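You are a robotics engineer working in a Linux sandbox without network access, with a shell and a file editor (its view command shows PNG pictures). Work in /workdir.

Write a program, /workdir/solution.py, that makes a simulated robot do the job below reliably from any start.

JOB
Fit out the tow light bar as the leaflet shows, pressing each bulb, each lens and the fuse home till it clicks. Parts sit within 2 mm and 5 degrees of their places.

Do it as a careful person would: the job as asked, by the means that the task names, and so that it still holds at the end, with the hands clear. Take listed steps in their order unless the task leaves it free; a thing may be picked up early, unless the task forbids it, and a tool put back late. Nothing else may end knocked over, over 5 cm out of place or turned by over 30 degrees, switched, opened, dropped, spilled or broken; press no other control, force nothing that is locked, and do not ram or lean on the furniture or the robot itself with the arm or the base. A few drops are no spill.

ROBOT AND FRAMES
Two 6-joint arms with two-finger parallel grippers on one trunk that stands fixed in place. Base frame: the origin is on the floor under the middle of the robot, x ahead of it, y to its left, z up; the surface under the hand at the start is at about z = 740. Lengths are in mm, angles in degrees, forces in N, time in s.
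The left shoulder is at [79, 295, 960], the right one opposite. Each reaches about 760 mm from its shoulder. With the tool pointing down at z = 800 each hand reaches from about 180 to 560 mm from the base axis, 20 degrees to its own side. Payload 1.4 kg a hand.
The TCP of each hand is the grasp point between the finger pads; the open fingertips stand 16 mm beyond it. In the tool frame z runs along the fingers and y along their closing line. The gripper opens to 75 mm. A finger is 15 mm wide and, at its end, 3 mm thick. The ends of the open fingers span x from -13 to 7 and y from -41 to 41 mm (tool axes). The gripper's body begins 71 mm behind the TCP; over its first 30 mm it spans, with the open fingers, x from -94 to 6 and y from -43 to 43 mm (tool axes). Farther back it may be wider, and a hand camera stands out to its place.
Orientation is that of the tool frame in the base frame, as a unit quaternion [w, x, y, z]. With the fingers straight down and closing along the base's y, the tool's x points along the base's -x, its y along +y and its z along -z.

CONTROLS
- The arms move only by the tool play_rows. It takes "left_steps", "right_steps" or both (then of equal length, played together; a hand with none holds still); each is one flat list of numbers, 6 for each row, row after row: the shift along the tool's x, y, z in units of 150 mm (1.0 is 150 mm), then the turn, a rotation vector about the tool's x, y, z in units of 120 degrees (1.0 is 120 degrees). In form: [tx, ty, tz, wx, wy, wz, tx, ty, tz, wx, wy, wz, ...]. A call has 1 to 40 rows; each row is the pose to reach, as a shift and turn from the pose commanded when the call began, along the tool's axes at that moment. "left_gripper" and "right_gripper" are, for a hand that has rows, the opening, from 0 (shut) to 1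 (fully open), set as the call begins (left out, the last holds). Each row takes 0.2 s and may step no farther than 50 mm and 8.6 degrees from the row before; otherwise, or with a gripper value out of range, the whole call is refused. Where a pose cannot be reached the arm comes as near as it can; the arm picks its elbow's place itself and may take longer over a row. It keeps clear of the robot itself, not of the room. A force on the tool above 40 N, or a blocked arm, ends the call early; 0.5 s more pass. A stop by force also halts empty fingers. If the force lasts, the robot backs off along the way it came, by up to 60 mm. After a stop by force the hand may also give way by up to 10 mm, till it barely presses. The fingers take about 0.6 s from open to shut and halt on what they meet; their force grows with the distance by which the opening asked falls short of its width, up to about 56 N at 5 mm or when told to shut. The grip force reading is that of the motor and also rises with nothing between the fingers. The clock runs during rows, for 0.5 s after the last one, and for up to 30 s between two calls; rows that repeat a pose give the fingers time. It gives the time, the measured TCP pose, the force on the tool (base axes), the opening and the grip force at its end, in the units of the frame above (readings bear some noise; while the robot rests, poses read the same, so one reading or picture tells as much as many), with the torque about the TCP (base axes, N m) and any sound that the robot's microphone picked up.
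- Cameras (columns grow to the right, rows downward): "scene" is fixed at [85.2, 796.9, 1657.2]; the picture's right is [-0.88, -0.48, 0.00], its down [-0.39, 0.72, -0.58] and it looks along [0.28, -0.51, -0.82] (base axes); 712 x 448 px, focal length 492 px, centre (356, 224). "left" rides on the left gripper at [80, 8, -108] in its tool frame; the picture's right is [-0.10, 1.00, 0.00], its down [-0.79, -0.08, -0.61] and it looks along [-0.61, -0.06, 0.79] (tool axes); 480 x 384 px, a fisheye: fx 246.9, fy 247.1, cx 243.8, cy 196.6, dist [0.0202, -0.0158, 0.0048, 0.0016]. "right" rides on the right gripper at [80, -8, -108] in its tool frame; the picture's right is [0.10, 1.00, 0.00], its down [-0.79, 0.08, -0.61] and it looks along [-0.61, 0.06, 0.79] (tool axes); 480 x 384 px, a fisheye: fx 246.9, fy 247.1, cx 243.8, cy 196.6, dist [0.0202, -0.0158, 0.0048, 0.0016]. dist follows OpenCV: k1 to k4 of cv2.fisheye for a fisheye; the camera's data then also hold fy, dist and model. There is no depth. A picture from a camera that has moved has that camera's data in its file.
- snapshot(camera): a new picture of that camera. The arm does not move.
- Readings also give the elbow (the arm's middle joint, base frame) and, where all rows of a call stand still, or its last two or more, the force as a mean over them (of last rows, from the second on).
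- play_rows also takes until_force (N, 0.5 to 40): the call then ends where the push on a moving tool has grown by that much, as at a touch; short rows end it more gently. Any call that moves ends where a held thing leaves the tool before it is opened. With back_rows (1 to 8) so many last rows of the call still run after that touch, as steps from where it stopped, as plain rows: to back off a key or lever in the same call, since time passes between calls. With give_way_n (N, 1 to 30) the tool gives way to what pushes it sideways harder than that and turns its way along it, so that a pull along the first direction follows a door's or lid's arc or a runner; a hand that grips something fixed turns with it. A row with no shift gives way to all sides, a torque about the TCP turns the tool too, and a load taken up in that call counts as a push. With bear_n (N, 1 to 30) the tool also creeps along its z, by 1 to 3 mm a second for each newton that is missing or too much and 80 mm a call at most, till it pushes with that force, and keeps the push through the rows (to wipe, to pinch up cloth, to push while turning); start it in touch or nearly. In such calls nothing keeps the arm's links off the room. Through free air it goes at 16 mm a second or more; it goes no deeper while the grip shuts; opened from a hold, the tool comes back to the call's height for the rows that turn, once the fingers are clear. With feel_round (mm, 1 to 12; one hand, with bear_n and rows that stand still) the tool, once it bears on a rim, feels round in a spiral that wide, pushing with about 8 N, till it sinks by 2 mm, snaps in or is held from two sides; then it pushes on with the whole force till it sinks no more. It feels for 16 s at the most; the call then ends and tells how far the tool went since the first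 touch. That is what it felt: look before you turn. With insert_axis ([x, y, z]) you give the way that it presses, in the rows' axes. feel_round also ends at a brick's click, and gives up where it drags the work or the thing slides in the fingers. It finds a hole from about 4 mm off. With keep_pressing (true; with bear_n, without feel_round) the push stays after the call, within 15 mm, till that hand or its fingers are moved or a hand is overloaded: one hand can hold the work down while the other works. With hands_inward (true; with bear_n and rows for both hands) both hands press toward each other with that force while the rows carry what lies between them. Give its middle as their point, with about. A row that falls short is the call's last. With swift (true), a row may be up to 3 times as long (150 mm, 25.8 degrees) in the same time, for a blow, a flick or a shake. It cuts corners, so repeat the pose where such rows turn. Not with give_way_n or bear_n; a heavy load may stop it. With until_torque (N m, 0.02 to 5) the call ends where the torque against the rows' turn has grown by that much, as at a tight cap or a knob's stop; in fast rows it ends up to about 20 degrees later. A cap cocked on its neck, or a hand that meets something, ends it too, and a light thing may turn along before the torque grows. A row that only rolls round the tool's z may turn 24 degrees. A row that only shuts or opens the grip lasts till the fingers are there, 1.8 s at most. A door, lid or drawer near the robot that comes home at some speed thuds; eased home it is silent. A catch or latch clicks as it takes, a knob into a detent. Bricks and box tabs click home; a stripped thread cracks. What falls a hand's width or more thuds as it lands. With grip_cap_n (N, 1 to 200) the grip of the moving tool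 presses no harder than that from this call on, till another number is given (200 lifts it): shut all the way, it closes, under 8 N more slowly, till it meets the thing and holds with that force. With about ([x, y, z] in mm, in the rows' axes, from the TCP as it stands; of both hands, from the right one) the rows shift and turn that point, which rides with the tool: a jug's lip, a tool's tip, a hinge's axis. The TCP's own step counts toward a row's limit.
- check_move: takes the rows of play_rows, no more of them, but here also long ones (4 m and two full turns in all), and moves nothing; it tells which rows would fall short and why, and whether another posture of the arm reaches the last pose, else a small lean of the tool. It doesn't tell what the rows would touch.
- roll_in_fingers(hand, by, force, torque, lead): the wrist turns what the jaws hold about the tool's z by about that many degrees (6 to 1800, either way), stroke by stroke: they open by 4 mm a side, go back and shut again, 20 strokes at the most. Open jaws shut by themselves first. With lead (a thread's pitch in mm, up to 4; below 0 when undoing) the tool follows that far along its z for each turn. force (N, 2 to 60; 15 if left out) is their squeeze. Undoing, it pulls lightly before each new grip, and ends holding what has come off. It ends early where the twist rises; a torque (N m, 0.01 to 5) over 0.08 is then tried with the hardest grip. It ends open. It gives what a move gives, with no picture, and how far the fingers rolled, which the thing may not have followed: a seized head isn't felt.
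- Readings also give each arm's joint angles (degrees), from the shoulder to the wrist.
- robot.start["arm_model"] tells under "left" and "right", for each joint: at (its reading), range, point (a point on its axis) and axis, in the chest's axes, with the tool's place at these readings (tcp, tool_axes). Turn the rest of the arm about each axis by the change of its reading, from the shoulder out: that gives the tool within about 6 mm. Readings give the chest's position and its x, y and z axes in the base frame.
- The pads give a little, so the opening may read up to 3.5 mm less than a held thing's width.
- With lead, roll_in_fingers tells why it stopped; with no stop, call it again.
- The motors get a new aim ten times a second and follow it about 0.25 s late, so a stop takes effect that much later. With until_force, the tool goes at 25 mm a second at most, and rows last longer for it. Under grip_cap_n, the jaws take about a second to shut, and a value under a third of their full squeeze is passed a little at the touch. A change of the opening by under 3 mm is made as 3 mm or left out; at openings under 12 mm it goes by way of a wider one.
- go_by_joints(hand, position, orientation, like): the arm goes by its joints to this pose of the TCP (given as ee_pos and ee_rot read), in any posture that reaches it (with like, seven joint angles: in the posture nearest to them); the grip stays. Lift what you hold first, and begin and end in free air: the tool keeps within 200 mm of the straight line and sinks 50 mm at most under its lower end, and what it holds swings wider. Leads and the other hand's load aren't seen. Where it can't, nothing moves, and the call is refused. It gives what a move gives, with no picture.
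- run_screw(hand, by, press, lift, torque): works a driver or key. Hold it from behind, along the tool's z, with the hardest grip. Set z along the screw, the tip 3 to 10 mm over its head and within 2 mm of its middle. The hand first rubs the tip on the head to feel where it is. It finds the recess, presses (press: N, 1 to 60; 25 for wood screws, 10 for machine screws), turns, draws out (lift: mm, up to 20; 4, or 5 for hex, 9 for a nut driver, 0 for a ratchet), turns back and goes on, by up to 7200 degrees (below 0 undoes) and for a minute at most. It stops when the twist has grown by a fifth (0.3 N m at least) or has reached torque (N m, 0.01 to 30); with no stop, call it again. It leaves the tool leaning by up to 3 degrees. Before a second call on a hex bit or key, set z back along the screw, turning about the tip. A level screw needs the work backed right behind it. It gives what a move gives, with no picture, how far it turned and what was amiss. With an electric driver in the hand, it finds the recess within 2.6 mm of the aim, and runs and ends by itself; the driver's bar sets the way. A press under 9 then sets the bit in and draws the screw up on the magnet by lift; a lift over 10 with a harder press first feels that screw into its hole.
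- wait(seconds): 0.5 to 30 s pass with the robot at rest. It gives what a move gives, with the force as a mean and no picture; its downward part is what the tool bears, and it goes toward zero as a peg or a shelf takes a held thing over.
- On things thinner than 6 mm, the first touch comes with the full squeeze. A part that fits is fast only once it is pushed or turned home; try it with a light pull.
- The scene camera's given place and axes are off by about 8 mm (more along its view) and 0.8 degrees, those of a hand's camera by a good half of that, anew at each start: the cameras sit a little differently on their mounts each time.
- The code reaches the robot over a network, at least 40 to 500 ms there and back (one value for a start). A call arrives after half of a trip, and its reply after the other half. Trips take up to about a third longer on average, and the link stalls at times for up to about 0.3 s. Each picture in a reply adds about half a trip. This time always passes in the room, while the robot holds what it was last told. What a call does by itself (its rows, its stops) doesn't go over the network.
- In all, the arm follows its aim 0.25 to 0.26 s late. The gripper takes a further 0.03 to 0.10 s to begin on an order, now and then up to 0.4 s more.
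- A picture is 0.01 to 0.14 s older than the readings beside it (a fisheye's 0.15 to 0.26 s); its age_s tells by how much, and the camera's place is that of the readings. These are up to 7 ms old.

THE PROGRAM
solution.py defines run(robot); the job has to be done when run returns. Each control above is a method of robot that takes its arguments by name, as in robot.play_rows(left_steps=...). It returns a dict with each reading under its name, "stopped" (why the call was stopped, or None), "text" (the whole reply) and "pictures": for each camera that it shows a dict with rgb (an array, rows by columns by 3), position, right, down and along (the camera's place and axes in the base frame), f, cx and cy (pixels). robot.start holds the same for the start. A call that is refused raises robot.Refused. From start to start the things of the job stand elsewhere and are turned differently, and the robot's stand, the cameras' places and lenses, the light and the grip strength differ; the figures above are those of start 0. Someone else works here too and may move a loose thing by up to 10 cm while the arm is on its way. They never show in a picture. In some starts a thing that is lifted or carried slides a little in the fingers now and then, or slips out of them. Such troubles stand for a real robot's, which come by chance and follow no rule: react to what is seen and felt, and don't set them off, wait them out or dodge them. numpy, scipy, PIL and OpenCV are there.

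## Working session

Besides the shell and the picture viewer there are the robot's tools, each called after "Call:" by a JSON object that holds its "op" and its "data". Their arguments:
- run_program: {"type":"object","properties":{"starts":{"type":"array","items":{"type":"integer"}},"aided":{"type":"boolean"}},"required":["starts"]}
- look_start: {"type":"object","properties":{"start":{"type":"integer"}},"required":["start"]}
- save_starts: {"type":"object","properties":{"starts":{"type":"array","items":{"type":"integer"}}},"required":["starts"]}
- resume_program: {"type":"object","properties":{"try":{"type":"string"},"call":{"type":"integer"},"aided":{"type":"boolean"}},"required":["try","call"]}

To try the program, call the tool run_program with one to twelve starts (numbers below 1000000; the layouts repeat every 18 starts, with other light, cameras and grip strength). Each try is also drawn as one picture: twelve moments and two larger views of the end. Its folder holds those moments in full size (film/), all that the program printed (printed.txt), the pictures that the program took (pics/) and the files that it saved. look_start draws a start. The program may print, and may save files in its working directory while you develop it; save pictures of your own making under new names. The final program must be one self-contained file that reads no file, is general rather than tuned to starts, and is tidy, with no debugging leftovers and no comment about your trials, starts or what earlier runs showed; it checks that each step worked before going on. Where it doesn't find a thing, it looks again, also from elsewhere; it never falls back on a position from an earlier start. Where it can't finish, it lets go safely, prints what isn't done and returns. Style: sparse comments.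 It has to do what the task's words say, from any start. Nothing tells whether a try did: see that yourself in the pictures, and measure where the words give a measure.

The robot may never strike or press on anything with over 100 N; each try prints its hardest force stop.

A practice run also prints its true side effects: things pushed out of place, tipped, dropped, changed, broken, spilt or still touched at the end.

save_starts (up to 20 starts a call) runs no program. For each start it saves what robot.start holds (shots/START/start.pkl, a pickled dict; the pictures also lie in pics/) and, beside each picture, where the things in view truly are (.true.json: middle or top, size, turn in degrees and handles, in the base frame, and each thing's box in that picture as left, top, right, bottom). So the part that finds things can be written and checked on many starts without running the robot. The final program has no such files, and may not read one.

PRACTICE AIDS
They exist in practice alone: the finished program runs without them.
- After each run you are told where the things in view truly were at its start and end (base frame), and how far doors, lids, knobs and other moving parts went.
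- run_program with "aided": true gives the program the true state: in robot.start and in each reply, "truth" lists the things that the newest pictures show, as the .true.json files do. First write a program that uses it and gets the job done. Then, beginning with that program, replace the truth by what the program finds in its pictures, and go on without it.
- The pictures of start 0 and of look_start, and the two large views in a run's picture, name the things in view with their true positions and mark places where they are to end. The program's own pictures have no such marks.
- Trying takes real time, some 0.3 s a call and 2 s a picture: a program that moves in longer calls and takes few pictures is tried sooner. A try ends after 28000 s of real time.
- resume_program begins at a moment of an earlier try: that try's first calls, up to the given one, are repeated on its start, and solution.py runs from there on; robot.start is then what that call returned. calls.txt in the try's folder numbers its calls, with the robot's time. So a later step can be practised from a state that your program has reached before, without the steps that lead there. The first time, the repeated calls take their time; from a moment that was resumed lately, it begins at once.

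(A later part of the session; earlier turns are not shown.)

```bash
cd /workdir && cat src/k_job.py
```

```text
# ----------------------------------------------------------------- the job

PARKED_SWIVEL = 65 * DEG
CLEAR_OF_RING = RING_Z + 9.0


def note(*words):
    pass


def report(trouble):
    print("Setback:", trouble)


class Job:
    def __init__(self, robot):
        self.arms = [Arm(robot, "left"), Arm(robot, "right")]
        self.scene = Scene(self.arms[0].model.robot_base())
        self.random = np.random.default_rng(1)
        self.planner = Planner(self.arms, self.scene, self.random)
        self.steps = leaflet_steps()
        self.place = np.zeros(3)    # where the part being handled was last known to be
        self.clicks = 0             # those heard before it came to the bar

    # Getting about

    def other(self, arm):
        return self.arms[arm is self.arms[0]]

    def park(self, arm):
        parked = tucked(arm.outward * PARKED_SWIVEL)
        if np.abs(arm.q - parked).max() > 8 * DEG:
            known = arm.model.sightings
            arm.follow(route(arm, self.scene, parked, arm.opening) if known else [tucked(arm.q[0]), parked])

    def go(self, arm, q, opening=FULL_OPENING):
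        self.park(self.other(arm))
        waypoints = route(arm, self.scene, q, arm.opening if arm.load else max(opening, arm.opening))
        arm.follow(waypoints, opening=None if arm.load else opening)

    def look(self, arm):
        """A view, with the arm's pose corrected by the bar where that shows."""
        view = arm.look()
        solids = self.scene.parts()
        if arm.load:
            solids += [Solid(arm.pose @ arm.load.pose, *body) for body in arm.load.kind.bodies]
        fit = fit_bar(view, np.eye(4), [2, 2, 2, 0.005, 0.005, 0.005], (5, 3, 2, 1.5), solids)
        note("bar", fit.hits, fit.share, apply(fit.pose, arm.pose[None, :3, 3])[0] - arm.pose[:3, 3])
        if fit.hits > 40 and fit.share > 0.4:
            view.pose = inv(fit.pose) @ view.pose
            arm.model.learn(arm.q, view.pose, fit.information)
            arm.fix = view.pose @ inv(arm.model.tool(arm.q) @ arm.model.mount())
        return view

    # Finding things

    def sight_bar(self, arm, views):
        """Looks for the bar with an arm whose errors are not yet known; a fit that may be a socket off is not learnt."""
        view, other = arm.look(), self.other(arm)
        views.append(view)
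        placed = bool(arm.model.sightings or other.model.sightings)

        def score(fit):
            return np.log1p(fit.hits) - placed * ((fit.pose @ arm.pose - arm.pose)[1, 3] / 100) ** 2

        rival, fit = sorted(search_bar(view), key=score)[-2:]
        note("sight", arm.side, fit.hits, fit.share, rival.hits, (fit.pose @ arm.pose - arm.pose)[:3, 3])
        if fit.hits < 80 or fit.share < 0.45:
            return False
        if score(fit) > score(rival) + 0.14:
            arm.model.learn(arm.q, inv(fit.pose) @ view.pose, fit.information)
        elif not placed:
            arm.model.guess = shift(*(inv(fit.pose) @ arm.pose - arm.pose)[:2, 3]) @ arm.model.guess
        if not other.model.sightings:
            self.scene.robot_base = arm.model.robot_base()
            other.model.guess = self.scene.robot_base @ other.model.base
        return True

    def calibrate(self, arm, views, enough, most):
        for _ in range(most):
            if len(arm.model.sightings) < enough:
                known = [arm.q] + [sighting[0] for sighting in arm.model.sightings]
                self.go(arm, Lookouts(arm, self.scene, self.random).for_bar(known))
                if not arm.model.mount_known:
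                    arm.model.learn_mount(arm.snapshot(), arm.opening)
                self.sight_bar(arm, views)

    def find_bar(self, views):
        """Gives the arm that first makes sure of where the bar is."""
        for swivel, arm in itertools.product((-20, 10, -50, -35, -5, 30), self.arms):
            self.park(self.other(arm))
            arm.follow([tucked(arm.q[0]), tucked(arm.outward * swivel * DEG)], opening=FULL_OPENING)
            arm.model.learn_mount(arm.snapshot(), arm.opening)
            if self.sight_bar(arm, views):
                self.calibrate(arm, views, 1, 4)
            if arm.model.sightings:
                return arm
        raise Trouble("the bar is not in sight")

    def survey(self, arm, points, views, most):
        for q in Lookouts(arm, self.scene, self.random).covering(points, views, most):
            self.go(arm, q)
            views.append(self.look(arm))

    def own_side(self, arm):
        points = np.vstack([table_grid(35.0, 8).reshape(-1, 3), corners((-58, 50), range(-280, 231, 12), (8,))])
        return points[(points[:, 0] < 240) & (arm.outward * (points[:, 1] - self.scene.robot_base[1, 3]) > -40)]

    def begin(self):
        for arm in self.arms:
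            arm.model.learn_mount(arm.robot.start["pictures"][arm.side], arm.opening)
        views = []
        first = self.find_bar(views)
        for arm in first, self.other(first):
            self.calibrate(arm, views, 7, 16)
            if len(arm.model.sightings) < 3:
                raise Trouble(f"the {arm.side} camera does not make out the bar")
            for view in views:
                view.pose = view.arm.model.tool(view.q) @ view.arm.model.mount()
            self.survey(arm, self.own_side(arm), views, 7)
        self.scene.robot_base = np.mean([arm.model.robot_base() for arm in self.arms], axis=0)
        self.scene.place_furniture(views)
        self.scene.update(views)
        if any(len(self.planner.candidates(slots)) < len(slots) for slots in self.steps):
            self.search()
        return True

    def search(self):
        views = []
        for arm in self.arms:
            self.survey(arm, self.own_side(arm), views, 9)
        self.scene.place_furniture(views)
        self.scene.update(views)

    def inspect(self, arm, place, radius, most):
        views = []
        self.survey(arm, np.r_[place[:2], 8] + np.vstack([circle(r, 12) for r in (radius, radius / 2)]), views, most)
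        self.scene.update(views)

    # Taking and putting down

    def check_load(self, arm, view=None):
        """Makes sure that the part is still held, and sees how."""
        load = arm.load
        self.place = (arm.pose @ load.pose)[:3, 3]
        if arm.opening < 0.6 * load.kind.width:
            arm.load = None
            raise Trouble(f"lost the {load.kind.name}")
        if view is not None:
            view, pose = copy.copy(view), inv(SIGHT) @ load.pose
            view.pose = inv(SIGHT) @ arm.model.mount()
            pose = SIGHT @ match(view, pose, load.kind.details(view, pose), load.kind.slack, self.random)
            note("held", pose[:3, 3] - load.place, untwist(pose @ inv(load.pose))[3:] / DEG)
            load.pose = pose

    def hover(self, move):
        """Comes over the part, and sees that it lies as planned and has room round it."""
        arm, part, scene = move.arm, move.part, self.scene

        def clearance():
            tools = np.array([shift(z=rise) @ part.pose @ move.grip for rise in RISES])
            return room(tools, arm.balls(move.opening), scene.obstacles(but=part)).min()

        planned, least = part.pose, min(clearance(), 5) - 4
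        above = arm.model.joints(shift(z=HOVER) @ planned @ move.grip)
        self.go(arm, above)
        scene.update([self.look(arm)])
        note("hover", part.belief, 100 * part.clarity)
        if part in scene.loose and part.clarity < 0.2 and not part.on_bar:
            self.inspect(arm, part.place, 25, 2)
            self.go(arm, above)
            self.look(arm)
        if part not in scene.loose or norm((part.pose - planned)[:3, 3]) > 15:
            raise Trouble(f"the {part.kind.name} is no longer there")
        note("take", (part.pose - planned)[:3, 3], part.belief, 100 * part.clarity)
        if clearance() < least:
            raise Trouble(f"no room to take the {part.kind.name} this way")

    def descend(self, arm, tool, allowance=4.0):
        for height, within in ((28, 1.5), (0, 0.9)):
            arm.glide(shift(z=height) @ tool, 8.0)
            arm.settle(shift(z=height) @ tool, within)
        note("at", (arm.pose - tool)[:3, 3])
        if norm((arm.pose - tool)[:3, 3]) > allowance:
            raise Trouble("the fingers do not get round the part")

    def take(self, move):
        arm, part = move.arm, move.part
        self.place = part.place
        self.hover(move)
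        tool = part.pose @ move.grip
        arm.glide(shift(z=HOVER - 10) @ tool, opening=move.opening)
        self.descend(arm, tool, 4.0 if move.slot else 6.5)
        arm.grip(0, 7, grip_cap_n=part.kind.squeeze)
        note("width", arm.opening)
        if not move.width - 5 < arm.opening < (move.width + 2 if move.slot else move.opening - 4):
            raise Trouble(f"the {part.kind.name} is not between the fingers as it should be")
        held = inv(arm.pose) @ part.pose
        held[1, 3] = inv(move.grip)[1, 3]
        self.scene.loose.remove(part)
        arm.load = Part(part.kind, held)
        arm.rise(30)
        self.check_load(arm, arm.look() if move.slot else None)
        arm.glide(shift(z=HOVER) @ tool)

    def release(self, arm):
        """Lets go of the load, and leaves it upward."""
        self.check_load(arm)
        arm.relax()
        arm.grip(arm.opening + 2 * FINGER_GAP + 2)
        arm.load = None
        arm.rise(HOVER - 5)

    def set_down(self, move):
        arm, kind = move.arm, move.arm.load.kind
        tool = move.goal @ inv(arm.load.pose)
        self.go(arm, arm.model.joints(shift(z=HOVER) @ tool))
        self.check_load(arm)
        view = self.look(arm)
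        view.cover(kind.hull, arm.pose @ arm.load.pose, 8)
        self.scene.update([view])
        if room(tool[None], arm.balls(move.opening), self.scene.obstacles())[0] < 2:
            raise Trouble("the spot is taken")
        arm.glide(shift(z=12) @ tool)
        arm.glide(tool, 4.0)
        arm.settle(tool, 1.5, 2)
        self.release(arm)
        if move.goal[2, 2] > np.cos(kind.lying) + 0.5:
            kind = kind.righted
        self.scene.loose.append(Part(kind, kind.resting(*move.goal[:2, 3], np.arctan2(*move.goal[1::-1, 2])), 1.0))
        arm.grip(FULL_OPENING)
        self.scene.update([self.look(arm)])

    # Fitting

    def lower(self, move, offset):
        """Lowers the load at an offset from its slot till it is deep enough or held up. Gives the way of its foot."""
        arm, slot = move.arm, move.slot
        fingers = hand_balls(arm.opening, arm.model.mount())[:len(FINGER_POINTS), :3]
        depth = max(slot.home + slot.drop, CLEAR_OF_RING - apply(move.tool_at(0), fingers)[:, 2].min())
        arm.glide(shift(*offset) @ move.tool_at(slot.mouth + 6), 5.0)
        arm.settle(shift(*offset) @ move.tool_at(slot.mouth + 4), 0.7)
        trail = [arm.foot]
        while len(trail) < 15 and trail[-1][2] > depth + 1.5:
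            if trail[-1][2] < slot.mouth - 3:
                offset = (trail[-1] - slot.place)[:2]
            arm.reach(shift(*offset) @ move.tool_at(max(trail[-1][2] - 4, depth - 1)), 2.0)
            trail.append(arm.foot)
            note(" step", offset, arm.foot - slot.place * (1, 1, 0), arm.force)
            if arm.force[2] > slot.touch and trail[-1][2] > trail[-2][2] - 2:
                break
        return np.array(trail), trail[-1][2] <= depth + 1.5

    def insert(self, move):
        """Feels for the slot's mouth by touches, each where the mouth most likely is, and lets go once the load is in."""
        arm, slot = move.arm, move.slot
        self.go(arm, arm.model.joints(move.tool_at(slot.home + HOVER)))
        if slot.kind.width < 50:
            arm.glide(move.tool_at(slot.mouth + 18))
        self.check_load(arm, self.look(arm))
        if slot.kind.width > 50:
            arm.settle(move.tool_at(slot.home + 55), 1.5)
        offsets = np.array(list(itertools.product(np.arange(-6, 6.1, 0.5), repeat=2)))
        odds = (1 + (norm(offsets, axis=1) / 2.2) ** 2 + (offsets @ arm.pose[:2, 1] / 2.2) ** 2) ** -2

        def nearness(points):
            return np.exp(-0.5 * (norm(offsets[:, None] - points, axis=-1).min(axis=1) / 1.1) ** 2)

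        for tries_left in range(9, -1, -1):
            offset = offsets[np.argmax(odds)] * (tries_left > 0)
            trail, deep = self.lower(move, offset)
            if not deep and slot.holds(arm.foot):
                self.check_load(arm, arm.look())
                deep = (arm.pose @ arm.load.pose)[2, 2] > np.cos(6 * DEG)
            if deep and (norm(arm.force) >= slot.drag or not tries_left):
                note("end", arm.foot - slot.place * (1, 1, 0), arm.force[2])
                return self.release(arm)
            note("touch", offset, arm.foot - slot.place * (1, 1, 0), arm.force[2])
            contacts = trail[trail[:, 2] < max(trail[-1, 2], slot.mouth) + 1] - slot.place
            odds *= (1 - 0.9 * nearness(contacts[:, :2])) * (1 - 0.4 * nearness(offset[None]))
            arm.glide(shift(z=slot.mouth + 12 - arm.foot[2]) @ arm.pose, 6.0, 0.0)
            self.check_load(arm, arm.look())
        raise Trouble(f"{slot.name} does not go in")

    def bear_down(self, arm, tool, steer=0.0):
        """Pushes straight down from a pose, harder and harder till something clicks, steering against any drift."""
        point, aside = tool[:3] @ np.r_[PRESS_POINT, 1], np.zeros(2)
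        for force in np.arange(8, HARDEST_PRESS + 1, 4):
            gap = arm.pose[:3] @ np.r_[PRESS_POINT, 1] - point
            if self.has_clicked() or gap[2] < -18 or norm(gap[:2]) > 12:
                break
            aside -= steer * (force > 8) * gap[:2].clip(-3, 3)
            arm.press(shift(*aside, gap[2]) @ tool, point, force)
            note(" press", force, arm.pose[:3] @ np.r_[PRESS_POINT, 1] - point, arm.force, self.has_clicked())

    def press_top(self, part, last):
        """Presses a bulb or lens home with the fingertips. Tells whether it was there."""
        arm, tool = self.planner.pressing(part, last, PRESS_OPENING, 0, range(0, 360, 10))
        self.go(arm, arm.model.joints(shift(z=40) @ tool), PRESS_OPENING)
        self.look(arm)
        arm.glide(shift(z=16) @ tool)
        arm.settle(shift(z=12) @ tool, 1.2, 2)
        arm.reach(shift(z=-12) @ tool, 4.0)
        height = float((arm.pose - tool)[2] @ np.r_[PRESS_POINT, 1])
        note("contact", arm.side, np.arccos(-tool[2, 2]) / DEG, (arm.pose - tool)[:3] @ np.r_[PRESS_POINT, 1], arm.force[2])
        if -5 < height < 14:
            self.bear_down(arm, tool, 0.8 * (part.kind is BULB))
        arm.relax()
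        arm.rise(HOVER - 20)
        return height > -5

    def press_held(self, part, last):
        """Takes the fuse anew from above and presses it home. Tells whether it was there.

        If it has tipped over in its holder, the second, deeper hold on its faces stands it up.
        """
        for depth, headings in ((5, (0, 90, 180, 270)), (11, (90, 270))):
            arm, tool = self.planner.pressing(part, last, HOLD_OPENING, depth, headings)
            self.go(arm, arm.model.joints(shift(z=50) @ tool), HOLD_OPENING)
            self.look(arm)
            self.descend(arm, tool)
            arm.grip(0, 7, grip_cap_n=HOLD_SQUEEZE)
            there = any(abs(arm.opening - width) < 3 for width in (FUSE.width, FUSE_ON_EDGE.width))
            note("contact", arm.side, np.arccos(-tool[2, 2]) / DEG, (arm.pose - tool)[:3] @ np.r_[PRESS_POINT, 1], arm.opening)
            if there:
                self.bear_down(arm, tool)
            arm.relax()
            arm.grip(arm.opening + 2 * FINGER_GAP + 2)
            arm.rise(HOVER - 20)
            if there:
                return True
        return False

    def has_clicked(self):
        return sum(arm.clicks for arm in self.arms) > self.clicks

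    def find_cup(self, part, arm):
        """Sees whether a cup is on the socket, and how it sits."""
        for _ in range(2):
            view = self.look(arm)
            if is_covered(view, part.place * (1, 1, 0)):
                sigmas = [(1, 1, 1, 0.03, 0.03, 0.01), (2, 2, 3, 0.15, 0.15, 0.01)]
                pose = match(view, part.pose, CUP.details(view, part.pose), sigmas, self.random)
                note("seated", pose[:3, 3] - part.place, np.arccos(pose[2, 2]) / DEG)
                if pose[2, 3] > part.place[2] + 4 or pose[2, 2] < np.cos(8 * DEG):
                    part.pose = pose
                return True
            self.go(arm, Lookouts(arm, self.scene, self.random).covering(part.place + circle(20, 12), [], 1)[0])
        return False

    def finish(self, slot, arm):
        """Sees to it that what was left at a slot is home; if it is not, it counts as loose again."""
        part = Part(slot.kind, slot.pose, 1.5)
        self.scene.fitted.append(part)
        for _ in range(2):
            there = self.attempt({CUP: self.find_cup, FUSE: self.press_held}.get(slot.kind, self.press_top), part, arm)
            if there and np.allclose(part.pose, slot.pose) if slot.kind is CUP else self.has_clicked():
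                return True
            if there is False:
                break
            self.planner.mishaps.append(copy.copy(part))
        self.scene.fitted.remove(part)
        if there is not False:
            self.scene.loose.append(part)
        report(f"{slot.name} is not home")
        self.scene.expect_fallen(slot.kind)
        self.attempt(self.inspect, arm, slot.place, 110, 3)
        return False

    # The work

    def carry(self, move):
        self.take(move)
        (self.insert if move.slot else self.set_down)(move)
        return True

    def get_clear(self, arm):
        """Frees the hand after trouble. A part that is down in a slot, or stuck, is left where it is."""
        arm.relax()
        if arm.load:
            self.check_load(arm)
            if any(slot.holds(arm.foot) for slot in self.steps[0]):
                self.release(arm)
        elif arm.opening < FULL_OPENING - 6 and arm.pose[2, 3] < 75:
            arm.grip(arm.opening + 2 * FINGER_GAP)
        for _ in range(4):
            higher = shift(z=min(30, 135 - arm.pose[2, 3])) @ arm.pose
            if arm.pose[2, 3] < 110 and joint_room(arm.joints(higher)) > -3 * DEG:
                arm.reach(higher, 8.0)
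        if arm.load:
            self.check_load(arm, arm.look())
            self.set_down(self.planner.laying(arm))

    def attempt(self, step, *arguments):
        """Gives what the step gives; after trouble, None, with both hands empty and clear."""
        try:
            return step(*arguments)
        except Trouble as trouble:
            report(trouble)
        for arm in self.arms:
            for tries_left in range(4, -1, -1):
                try:
                    self.get_clear(arm)
                    break
                except Trouble as trouble:
                    report(trouble)
                    if not tries_left:
                        raise

    def advance(self):
        """Makes one move, and tells whether it filled a slot."""
        slots, move = self.steps[0], self.planner.next_move(self.steps)
        if move.part is None:
            report(f"no {slots[0].kind.name} is in sight and in reach")
            self.scene.expect_fallen(slots[0].kind)
            self.attempt(self.search)
            return False
        note("MOVE", move.part.kind.name, move.part.place, move.arm.side, move.cost, move.slot.name if move.slot else move.goal[:3, 3], np.arccos(-(move.goal @ move.grip)[2, 2]) / DEG)
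        self.clicks = sum(arm.clicks for arm in self.arms)
        carried = self.attempt(self.carry, move)
        if not carried:
            self.planner.mishaps.append(copy.copy(move.part))
        if not carried and move.part not in self.scene.loose:
            self.scene.expect_fallen(move.part.kind)
        for slot in slots:
            if norm((slot.place - self.place)[:2]) < 15:
                if move.part in self.scene.loose:
                    self.scene.loose.remove(move.part)
                if self.finish(slot, move.arm):
                    slots.remove(slot)
                    return True
        if not carried:
            self.attempt(self.inspect, move.arm, self.place, 130, 4)
        return False

    def work(self):
        if not any(self.attempt(self.begin) for _ in range(3)):
            raise Trouble("the table could not be surveyed")
        while self.steps:
            if not any(self.advance() for _ in range(12)):
                raise Trouble(f"no {self.steps[0][0].kind.name} could be fitted")
            self.steps = [slots for slots in self.steps if slots]


def run(robot):
    job = Job(robot)
    try:
        job.work()
        print("All parts are fitted.")
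    except Trouble as trouble:
        print("Stopped:", trouble)
        print("Not fitted:", ", ".join(slot.name for slots in job.steps for slot in slots))
    for arm in job.arms:
        try:
            job.park(arm)
        except Trouble as trouble:
            print("Not parked:", trouble)
```

```bash
cd /workdir && cat src/f_parts.py src/g_scene.py
```

```text
# --------------------------------------------------------------- the parts

class Solid:
    """A prism with round corners, given by its extents in the frame of a pose."""

    def __init__(self, pose, xs, ys, zs, radius=0.0):
        low, high = np.array([xs, ys, zs], float).T
        self.into, self.half, self.radius = inv(pose @ shift(*(low + high) / 2)), (high - low) / 2, radius

    def local(self, points):
        return points @ self.into[:3, :3].T + self.into[:3, 3]

    def distance(self, points):
        x, y, z = np.moveaxis(np.abs(self.local(points)) - self.half + (self.radius, self.radius, 0), -1, 0)
        side = np.hypot(np.maximum(x, 0), np.maximum(y, 0)) + np.minimum(np.maximum(x, y), 0) - self.radius
        return np.hypot(np.maximum(side, 0), np.maximum(z, 0)) + np.minimum(np.maximum(side, z), 0)

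    def hides(self, eye, points, margin=0.0):
        start = self.local(eye)
        way = self.local(points) - start + 1e-9
        middle, half = -start / way, (self.half + margin - 0.2 * self.radius) / np.abs(way)
        return (middle - half).max(axis=-1).clip(0) < (middle + half).min(axis=-1).clip(None, 1)


def rod(radius, low, high):
    return (-radius, radius), (-radius, radius), (low, high), radius


def lathe(*profile):
    return np.vstack([circle(radius, 40, z) for radius, z in profile])


@dataclass
class Pinch:
    """Ways to take a part as it lies that will do to move it across the table."""

    along: float            # the middle of the pinch on the part's axis
    width: float
    headings: tuple = tuple(range(0, 180, 15))
    breadth: float = 0.0    # how much a skew widens it
    slopes: tuple = (0,)
    shorts: tuple = (0,)    # how far short of the middle the fingers may stay
    tilts: tuple = tuple(range(-44, 53, 8))


@dataclass(eq=False)
class Kind:
    """A kind of part in one attitude on the table. Its z points up once it is fitted."""

    name: str
    pieces: list            # convex point sets, the colour mix that rises outward, the heights that show
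    bodies: list
    tint: tuple             # the mix of log colours that tells it from the wood
    blob: tuple             # least and most radius of that colour from above
    pinches: list           # the first is the one square to its axis
    foot: float             # how far its lower end is under the origin
    rest: float             # height of the origin on the table
    pad: tuple              # where the pinch sits between the fingers
    squeeze: float
    lean: float = 20 * DEG  # the tool's best angle to its axis
    lying: float = 0.0
    spins: int = 24
    skew: float = 0.01      # how freely it turns between the pads, other than round their line
    wobble: float = 0.01    # how far it may tilt as it rests
    close_up: list = None
    righted: "Kind" = None  # if it has fallen over, what a quarter turn makes of it

    @property
    def upright(self):
        return self.righted.upright if self.righted else self

    @property
    def sideways(self):
        return np.sin(self.lying) > 0.5

    @property
    def width(self):
        return self.pinches[0].width

    @property
    def shapes(self):
        return [points for points, _, _ in self.pieces]

    @property
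    def hull(self):
        return np.vstack(self.shapes + [circle(body[3], 40, body[2][0]) for body in self.bodies if len(body) > 3])

    @property
    def top(self):
        return max(body[2][1] for body in self.bodies)

    @property
    def slack(self):
        """How it may sit in the fingers, by the axes of SIGHT: as usual, after sliding, and when taken askew."""
        skew = self.skew
        slack = np.array([(1, 0.3, 1, skew, 0.025, skew), (4, 0.3, 4, skew, 0.1, skew),
                          (1.5, 0.3, 1.5, 6 * skew, 0.025, 6 * skew)])
        if self.sideways:   # the picture of a slim part tells little of its depth and pitch
            slack[:, 2:5] = 0.05, 0.002, 0.002
        return slack

    def resting(self, x, y, yaw=0.0):
        return shift(x, y, self.rest) @ spin(yaw) @ frame(rot([0, self.lying, 0]))

    def righting(self):
        """Its pose just over the table, a quarter turn nearer to upright."""
        turned = frame(rot([0, self.lying - 88 * DEG, 0]))
        return shift(z=1.5 - apply(turned, self.hull)[:, 2].min()) @ turned

    def outline(self, view, pose):
        rows = []
        for points, mix, (low, high) in self.pieces:
            edges = silhouette(view.eye(pose), points, mix, 1.5)
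            rows.append(edges[(edges[:, 2] > low) & (edges[:, 2] < high)])
        return np.vstack(rows)

    def details(self, view, pose):
        """The edges that show from close by, against any background."""
        return np.vstack([silhouette(view.eye(pose), points, GREY, 1.5) for points in self.close_up or self.shapes])


def lens(name, mix, tint):
    dome = lathe((25.6, -16), (25.6, 5.7), (24.1, 14.8), (20.5, 25.5), (14.9, 34.3), (8.5, 39.2))
    return Kind(name, [(dome, mix, WHOLE)], [rod(25.6, -16, 18), rod(22, 18, 32), rod(15, 32, 41)], tint, (11, 40),
                [Pinch(0, 51, shorts=(0, 8))], foot=16.0, rest=16.0, pad=(0, 0, 9.5), squeeze=30)


def fallen(righted, lying, rest, pinch, **more):
    return replace(righted, righted=righted, lying=lying * DEG, lean=(lying - 38) * DEG, rest=rest, pinches=[pinch],
                   spins=24 if lying == 180 else 2, **more)


def fallen_lens(kind):
    on_side = fallen(kind, 105, 26.7, Pinch(-3, 51, (-10, 0, 10), 20), pad=(0, 0, 5))
    return on_side, fallen(on_side, 180, 41.0, Pinch(-3, 51), wobble=0.15)


WHOLE = (-np.inf, np.inf)
PALE = (0, 0, 1)
WHITE = lens("white lens", -COOL, PALE)
RED = lens("red lens", (-0.6, 0.6, 0), (1, -1, 0))
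AMBER = lens("amber lens", (-0.5, 0, 0.5), (0, 1, -1))
CUP = Kind("cup", [(lathe((21.9, 3)), -COOL, WHOLE)], [rod(21.9, -14, 3)], None, None,
           [Pinch(0, 43, shorts=(0, 7)), Pinch(3, 43, shorts=(0, 6, 11), tilts=(52, 55))],
           foot=14.0, rest=14.0, pad=(0, 0, 8), squeeze=30,
           close_up=[lathe((21.7, 3)), lathe((20.1, 3)), lathe((21.6, 3), (21.6, -14))])
CUP_ON_EDGE = fallen(CUP, 90, 21.9, Pinch(-5.5, 43, (-10, 0, 10), 17), tint=PALE, blob=(4, 20),
                     pieces=[(lathe((21.9, 3), (21.9, -14)), -COOL, WHOLE)])
CUP_OVERTURNED = fallen(CUP_ON_EDGE, 180, 3.0, Pinch(-5.5, 43, shorts=(0, 7)), tint=None,
                        pieces=[(lathe((21.9, -14)), -COOL, WHOLE)])
BULB = Kind("bulb", [(lathe((6, -16.5), (10.9, -7.5), (12.5, -1.5), (12.3, 3.5), (10.8, 8.5), (8, 12.5), (1.5, 14.8)),
                      -COOL, (-15, np.inf)),
                     (lathe((6.4, -30.5), (6.6, -16.5)), (-0.3, -0.7, 0.7), (-np.inf, -17.5))],
            [rod(12.5, -9, 9), rod(8, -30.5, 15)], PALE, (5, 18),
            [Pinch(0, 25, range(-45, 46, 15), slopes=range(-30, 31, 15), shorts=(-4, 0, 4)),
             Pinch(-8, 46, (75, 90, 105), shorts=(-4, 0, 4))],
            foot=30.5, rest=12.5, pad=(-1, 0, 5), squeeze=25, lean=45 * DEG, lying=79 * DEG, skew=0.035,
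            close_up=[lathe((6.6, -15), (7.4, -13), (8.3, -11), (9.4, -9), (10.6, -7), (11.6, -4.8), (12.2, -2), (12.25, 2),
                            (12.05, 6), (11.5, 8), (10.6, 10), (9.1, 12), (5.5, 14.4), (1.5, 15.4)),
                      lathe((6.9, -30.5), (6.9, -15))])
FUSE = Kind("fuse", [(corners((-4.1, 4.1), (-14.4, 14.4), (-10.7, 10.7)), (1, -1, 0), WHOLE)]
            + [(corners((-0.3, 0.3), (4.4 * side, 12.5 * side), (-23.3, -10.7)), -COOL, (-np.inf, -13.5))
               for side in (1, -1)],
            [((-4.1, 4.1), (-14.4, 14.4), (-23.3, 10.7))], (-1, 1, 0), (4, 20),
            [Pinch(0, 29, (-24, -12, 0, 12, 24), 21, shorts=(-5, 0, 5)), Pinch(-6.3, 34, (78, 90, 102), 29, shorts=(-7, 7))],
            foot=23.3, rest=4.4, pad=(-2, 0, 11), squeeze=35, lean=55 * DEG, lying=90 * DEG, spins=2)
# A fuse that stands is turned, held by its faces, till it is on its blades, from which it tips over.
FUSE_ON_EDGE = fallen(FUSE, 90, 14.4, Pinch(0, 8.2, (-10, 0, 10), 21), pad=(0, 0, 7), blob=(2, 20),
                      pieces=[(points[:, [1, 0, 2]], mix, heights) for points, mix, heights in FUSE.pieces],
                      bodies=[((-14.4, 14.4), (-4.1, 4.1), (-23.3, 10.7))])
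FUSE_ON_HEAD = fallen(FUSE_ON_EDGE, 90, 10.7, Pinch(0, 8.2, (-10, 0, 10), 29),
                      pieces=[(corners((-10.7, 10.7), (-4.1, 4.1), (-14.4, 14.4)), (1, -1, 0), WHOLE)],
                      bodies=[((-23.3, 10.7), (-4.1, 4.1), (-14.4, 14.4))])
KINDS = CUP, BULB, WHITE, RED, AMBER, FUSE
FALLEN = (CUP_ON_EDGE, CUP_OVERTURNED, *fallen_lens(WHITE), *fallen_lens(RED), *fallen_lens(AMBER),
          FUSE_ON_EDGE, FUSE_ON_HEAD)


@dataclass(eq=False)
class Part:
    kind: Kind
    pose: np.ndarray
    belief: float = 0.0
    clarity: float = 0.0    # how well the latest views showed its pose

    @property
    def place(self):
        return self.pose[:3, 3]

    @property
    def yaw(self):
        return np.arctan2(-self.pose[0, 1], self.pose[1, 1])

    @property
    def on_bar(self):
        return self.place[2] > BAR_TOP + 8

    def solids(self):
        return [Solid(self.pose, *body) for body in self.kind.bodies]

    def is_like(self, other):
        turned = self.kind.sideways and abs(wrap(self.yaw - other.yaw)) > 25 * DEG
        return self.kind is other.kind and norm(self.place - other.place) < 7 and not turned

    def overlaps(self, other):
        return norm((self.place - other.place)[:2]) < max(0.4 * (self.kind.width + other.kind.width), 20)


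# --------------------------------------------------------------- the scene

TABLE_X, TABLE_Y = (-395.0, 330.0), (-640.0, 600.0)
TABLE = Solid(np.eye(4), TABLE_X, TABLE_Y, (-50, 0))
CELL = 2.0
RACK, LEAFLET = ((-20, 20), (-152.5, 152.5)), ((0, 40), (-216, 216))
RACK_TOP, LEAFLET_LEAN = 19.0, 30 * DEG


def robot_body(base):
    """The robot's mounting plate and shoulders."""
    return [Solid(base, (-200, 165), (-445, 445), (845, 905))] + [
        Solid(base @ shift(60, y), *rod(75, 900, 1020)) for y in (-297, 297)]


def table_grid(step, z):
    return np.stack(np.broadcast_arrays(np.arange(*TABLE_X, step)[:, None], np.arange(*TABLE_Y, step), z), -1)


def sharpness(eyes, points):
    """How well a place is seen: 1 from 250 mm straight above."""
    distance = norm(eyes - points, axis=-1)
    return ((eyes - points)[..., 2] / distance).clip(0) ** 2 * 250 / distance.clip(150)


def room(tools, balls, solids):
    """How near the balls come to any solid, for each pose of the tool."""
    points = apply(tools, balls[..., :3])
    radii = np.broadcast_to(balls[..., 3], points.shape[:-1])
    gaps = np.full(len(points), 60.0)
    for solid in solids:
        near = solid.distance(tools[:, :3, 3] - 100 * tools[:, :3, 2]) < 200
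        gaps[near] = np.minimum(gaps[near], (solid.distance(points[near]) - radii[near]).min(axis=-1))
    return gaps


def plan_view(view, z):
    """The table from above as log colours over that of the wood, and where that is known."""
    pixels = view.pixels(table_grid(CELL, z))
    tone, known = np.log(view.colours(pixels).clip(0) + 12), view.is_free(pixels)
    wood = np.log(np.median(view.rgb[view.free > 0], axis=0) + 12) if view.free.any() else 0
    return tone - wood, known


def peaks(score, least, apart):
    top = cv2.dilate(score, np.ones((2 * int(apart / CELL) + 1,) * 2))
    _, _, _, middles = cv2.connectedComponentsWithStats(((score == top) & (score > least)).astype(np.uint8))
    return middles[1:, ::-1].round().astype(int)


def ring_contrast(plan, known, radius):
    grey, total = (plan @ COOL).astype(np.float32), 0
    for way in circle(1 / CELL, 24)[:, :2]:
        inner, outer = (tuple(-np.round(way * r).astype(int)) for r in (radius - 1, radius + 3))
        step = (np.roll(grey, inner, (0, 1)) - np.roll(grey, outer, (0, 1))).clip(-0.1, 0.2)
        total = total + step * np.roll(known, outer, (0, 1)) / (24 * 0.2)
    return total


def fit_part(kind, views, pose, reaches, freedom=12.0):
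    sigma = [freedom, freedom, 1.0, kind.wobble, kind.wobble, 0.4 if kind.sideways else 0.001]
    return Fit(views, pose, kind.outline, sigma, reaches, 6.0)


def is_overturned(view, place):
    """Whether a cup shows its even, matt underside rather than its patchy mirror."""
    rings = (circle(7, 32, 17), np.vstack([circle(radius, 32, 17) for radius in (13, 15.5, 18)]))
    hole, face = (np.log(view.colours(view.pixels(ring + place * (1, 1, 0))).clip(0) + 12) @ COOL for ring in rings)
    dark, bright = np.percentile(face, (10, 90))
    return dark - np.median(hole) > bright - dark - 0.3


def spot_parts(view, kinds):
    """Guesses at the parts that a view of the bare table shows."""
    level = 15.0
    plan, known = plan_view(view, level)
    grid = table_grid(CELL, level)
    known &= sharpness(view.pose[:3, 3], grid) > 0.12
    for kind in kinds:
        if kind.tint is None:
            spots = peaks(ring_contrast(plan, known, kind.width / 2), 0.35, 16)
        else:
            patches = cv2.morphologyEx(np.uint8(plan @ kind.tint > 0.65), cv2.MORPH_CLOSE, np.ones((3, 3))) * known
            radii = CELL * cv2.distanceTransform(patches, cv2.DIST_L2, 5)
            spots = [spot for spot in peaks(radii, kind.blob[0], 12) if radii[tuple(spot)] < kind.blob[1]]
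        for spot in spots:
            x, y, _ = view.on_level(view.pixels(grid[tuple(spot)]), kind.rest + 3)
            yaws = np.arange(0, 360, 45) * DEG if kind.sideways else [0]
            fit = max((fit_part(kind, [view], kind.resting(x, y, yaw), (7, 4, 2.5, 2)) for yaw in yaws),
                      key=lambda fit: fit.hits)
            if fit.share > 0.25:
                yield Part(kind, fit.pose)


def match_board(evidence, extents, margin, yaws):
    """Where a rectangle fits best on a plan of evidence for it."""
    span = np.arange(-250, 251, CELL)
    cells = np.stack(np.broadcast_arrays(span[:, None], span, 0), -1)
    best = (-np.inf, None)
    for yaw in yaws:
        inside = Solid(spin(yaw), *extents, (-99, 99)).distance(cells)
        behind = (cells @ spin(yaw)[:3, 0] > extents[0][1]) & (margin > 20)
        kernel = (inside < 0) - 1.0 * ((inside >= 0) & (inside < margin) & ~behind)
        score = cv2.filter2D(evidence, -1, kernel, borderType=cv2.BORDER_CONSTANT)
        at = np.unravel_index(np.argmax(score), score.shape)
        best = max(best, (score[at] / np.sum(inside < 0), shift(*table_grid(CELL, 0)[at]) @ spin(yaw)), key=lambda b: b[0])
    return best[1] if best[0] > 0.35 else None


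class Scene:
    def __init__(self, robot_base):
        self.robot_base = robot_base
        self.rack = self.leaflet = None
        self.loose, self.fitted = [], []
        self.kinds = list(KINDS)    # those looked for

    def expect_fallen(self, kind):
        self.kinds += [other for other in FALLEN if other.upright is kind.upright and other not in self.kinds]

    def furniture(self):
        here = np.eye(4)
        solids = [Solid(here, BAR_X, BAR_Y, (0, BAR_TOP), 6),
                  Solid(shift(*HOLDER[:2]), (-7.5, 7.5), (-17.5, 17.5), (0, HOLDER[2]))] + robot_body(self.robot_base)
        solids += [Solid(shift(y=y), (-66, 55), (-15, 15), (0, 13)) for y in (190, -230)]
        for socket in SOCKETS:
            solids += [Solid(shift(*socket), *rod(31, 0, RING_Z + 3)), Solid(shift(*socket), *rod(9.6, 0, SOCKET_TOP))]
        if self.rack is not None:
            solids.append(Solid(self.rack, *RACK, (0, RACK_TOP)))
        if self.leaflet is not None:
            solids.append(Solid(self.leaflet @ frame(rot([0, LEAFLET_LEAN, 0])), (-4, 180), (-220, 220), (-4, 305)))
        return solids

    def obstacles(self, but=None):
        unknown = [Solid(np.eye(4), (80, 400), (-450, 450), (0, 270))] if self.leaflet is None else []
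        return self.furniture() + unknown + self.parts(but)

    def parts(self, but=None):
        return [solid for part in self.loose + self.fitted if part is not but for solid in part.solids()]

    def bare(self, view):
        """The view with only those pixels left that would show the bare table."""
        rows, columns = np.indices(view.free.shape)[:, ::2, ::2]
        ground = view.on_level(np.stack([columns, rows], -1) + 0.5, 0)
        keep = TABLE.distance(ground) < 0.1
        for solid in self.furniture() + [solid for part in self.fitted for solid in part.solids()]:
            keep[keep] = ~solid.hides(view.pose[:3, 3], ground[keep], 1.5)
        view = copy.copy(view)
        view.free = view.free & keep.repeat(2, axis=0).repeat(2, axis=1)
        return view

    def place_furniture(self, views):
        known, self.rack, self.leaflet = (self.rack, self.leaflet), None, None
        tan = pale = weight = 0
        for view in map(self.bare, views):
            (high, shown), (low, _) = plan_view(view, RACK_TOP), plan_view(view, 0)
            trust = shown * sharpness(view.pose[:3, 3], table_grid(CELL, 0)) ** 2
            tan = tan + trust * ((high[..., 0] > 0.3) & (np.abs(high[..., 2] - high[..., 0]) < 0.3))
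            pale = pale + trust * (low[..., 2] > 0.65)
            weight = weight + trust
        behind = table_grid(CELL, 0)[..., 0] > BAR_X[1]
        found = (match_board(tan / (weight + 1e-3), RACK, 8, np.arange(-30, 30.1, 1) * DEG),
                 match_board(pale / (weight + 1e-3) * behind, LEAFLET, 25, np.arange(-30, 30.1, 1.5) * DEG))
        self.rack, self.leaflet = (old if new is None else new for old, new in zip(known, found))

    def shown(self, view, part):
        """The share of a part's outline that stands out against the bare table."""
        edges = apply(part.pose, part.kind.outline(view, part.pose)[:, :3])
        shown = view.is_free(view.pixels(edges))
        for other in self.loose:
            if other.belief > 1 and 30 < norm(other.place - part.place) < 150:
                for solid in other.solids():
                    shown &= ~solid.hides(view.pose[:3, 3], edges)
        return shown.mean()

    def update(self, views):
        """Adds what the views show, and weighs each loose part by how well its outline fits."""
        views = [self.bare(view) for view in views]
        spotted = [list(spot_parts(view, self.kinds)) for view in views]
        for guess in itertools.chain(*spotted):
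            if not any(part.is_like(guess) for part in self.loose):
                self.loose.append(copy.copy(guess))
        for part in self.loose:
            belief, part.clarity = min(part.belief, 1.5), 0.0
            for view, guesses in zip(views, spotted):
                sharp = min(sharpness(view.pose[:3, 3], part.place), 0.8)
                shown = self.shown(view, part) if sharp > 0.1 and not part.on_bar else 0
                if shown > 0.3:
                    starts = [part.pose] + [guess.pose for guess in guesses if part.is_like(guess)]
                    fit = max((fit_part(part.kind, [view], start, (5, 3, 2, 2), 4.0) for start in starts),
                              key=lambda fit: fit.hits)
                    if CUP_OVERTURNED in self.kinds and part.kind in (CUP, CUP_OVERTURNED) and shown > 0.7:
                        fit.share *= is_overturned(view, fit.pose[:3, 3]) == (part.kind is CUP_OVERTURNED)
                    belief += 6 * (fit.share / shown - 0.38) * shown * min(sharp / 0.3, 1)
                    if fit.share / shown > 0.4 and fit.share * sharp > max(part.clarity, 0.1):
                        part.clarity, part.pose = fit.share * sharp, fit.pose
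            part.belief = belief
        parts, self.loose = self.loose, []
        for part in sorted(parts, key=lambda part: -part.belief):
            if part.belief > 0.3 and not any(part.overlaps(other) for other in self.loose):
                self.loose.append(part)
```

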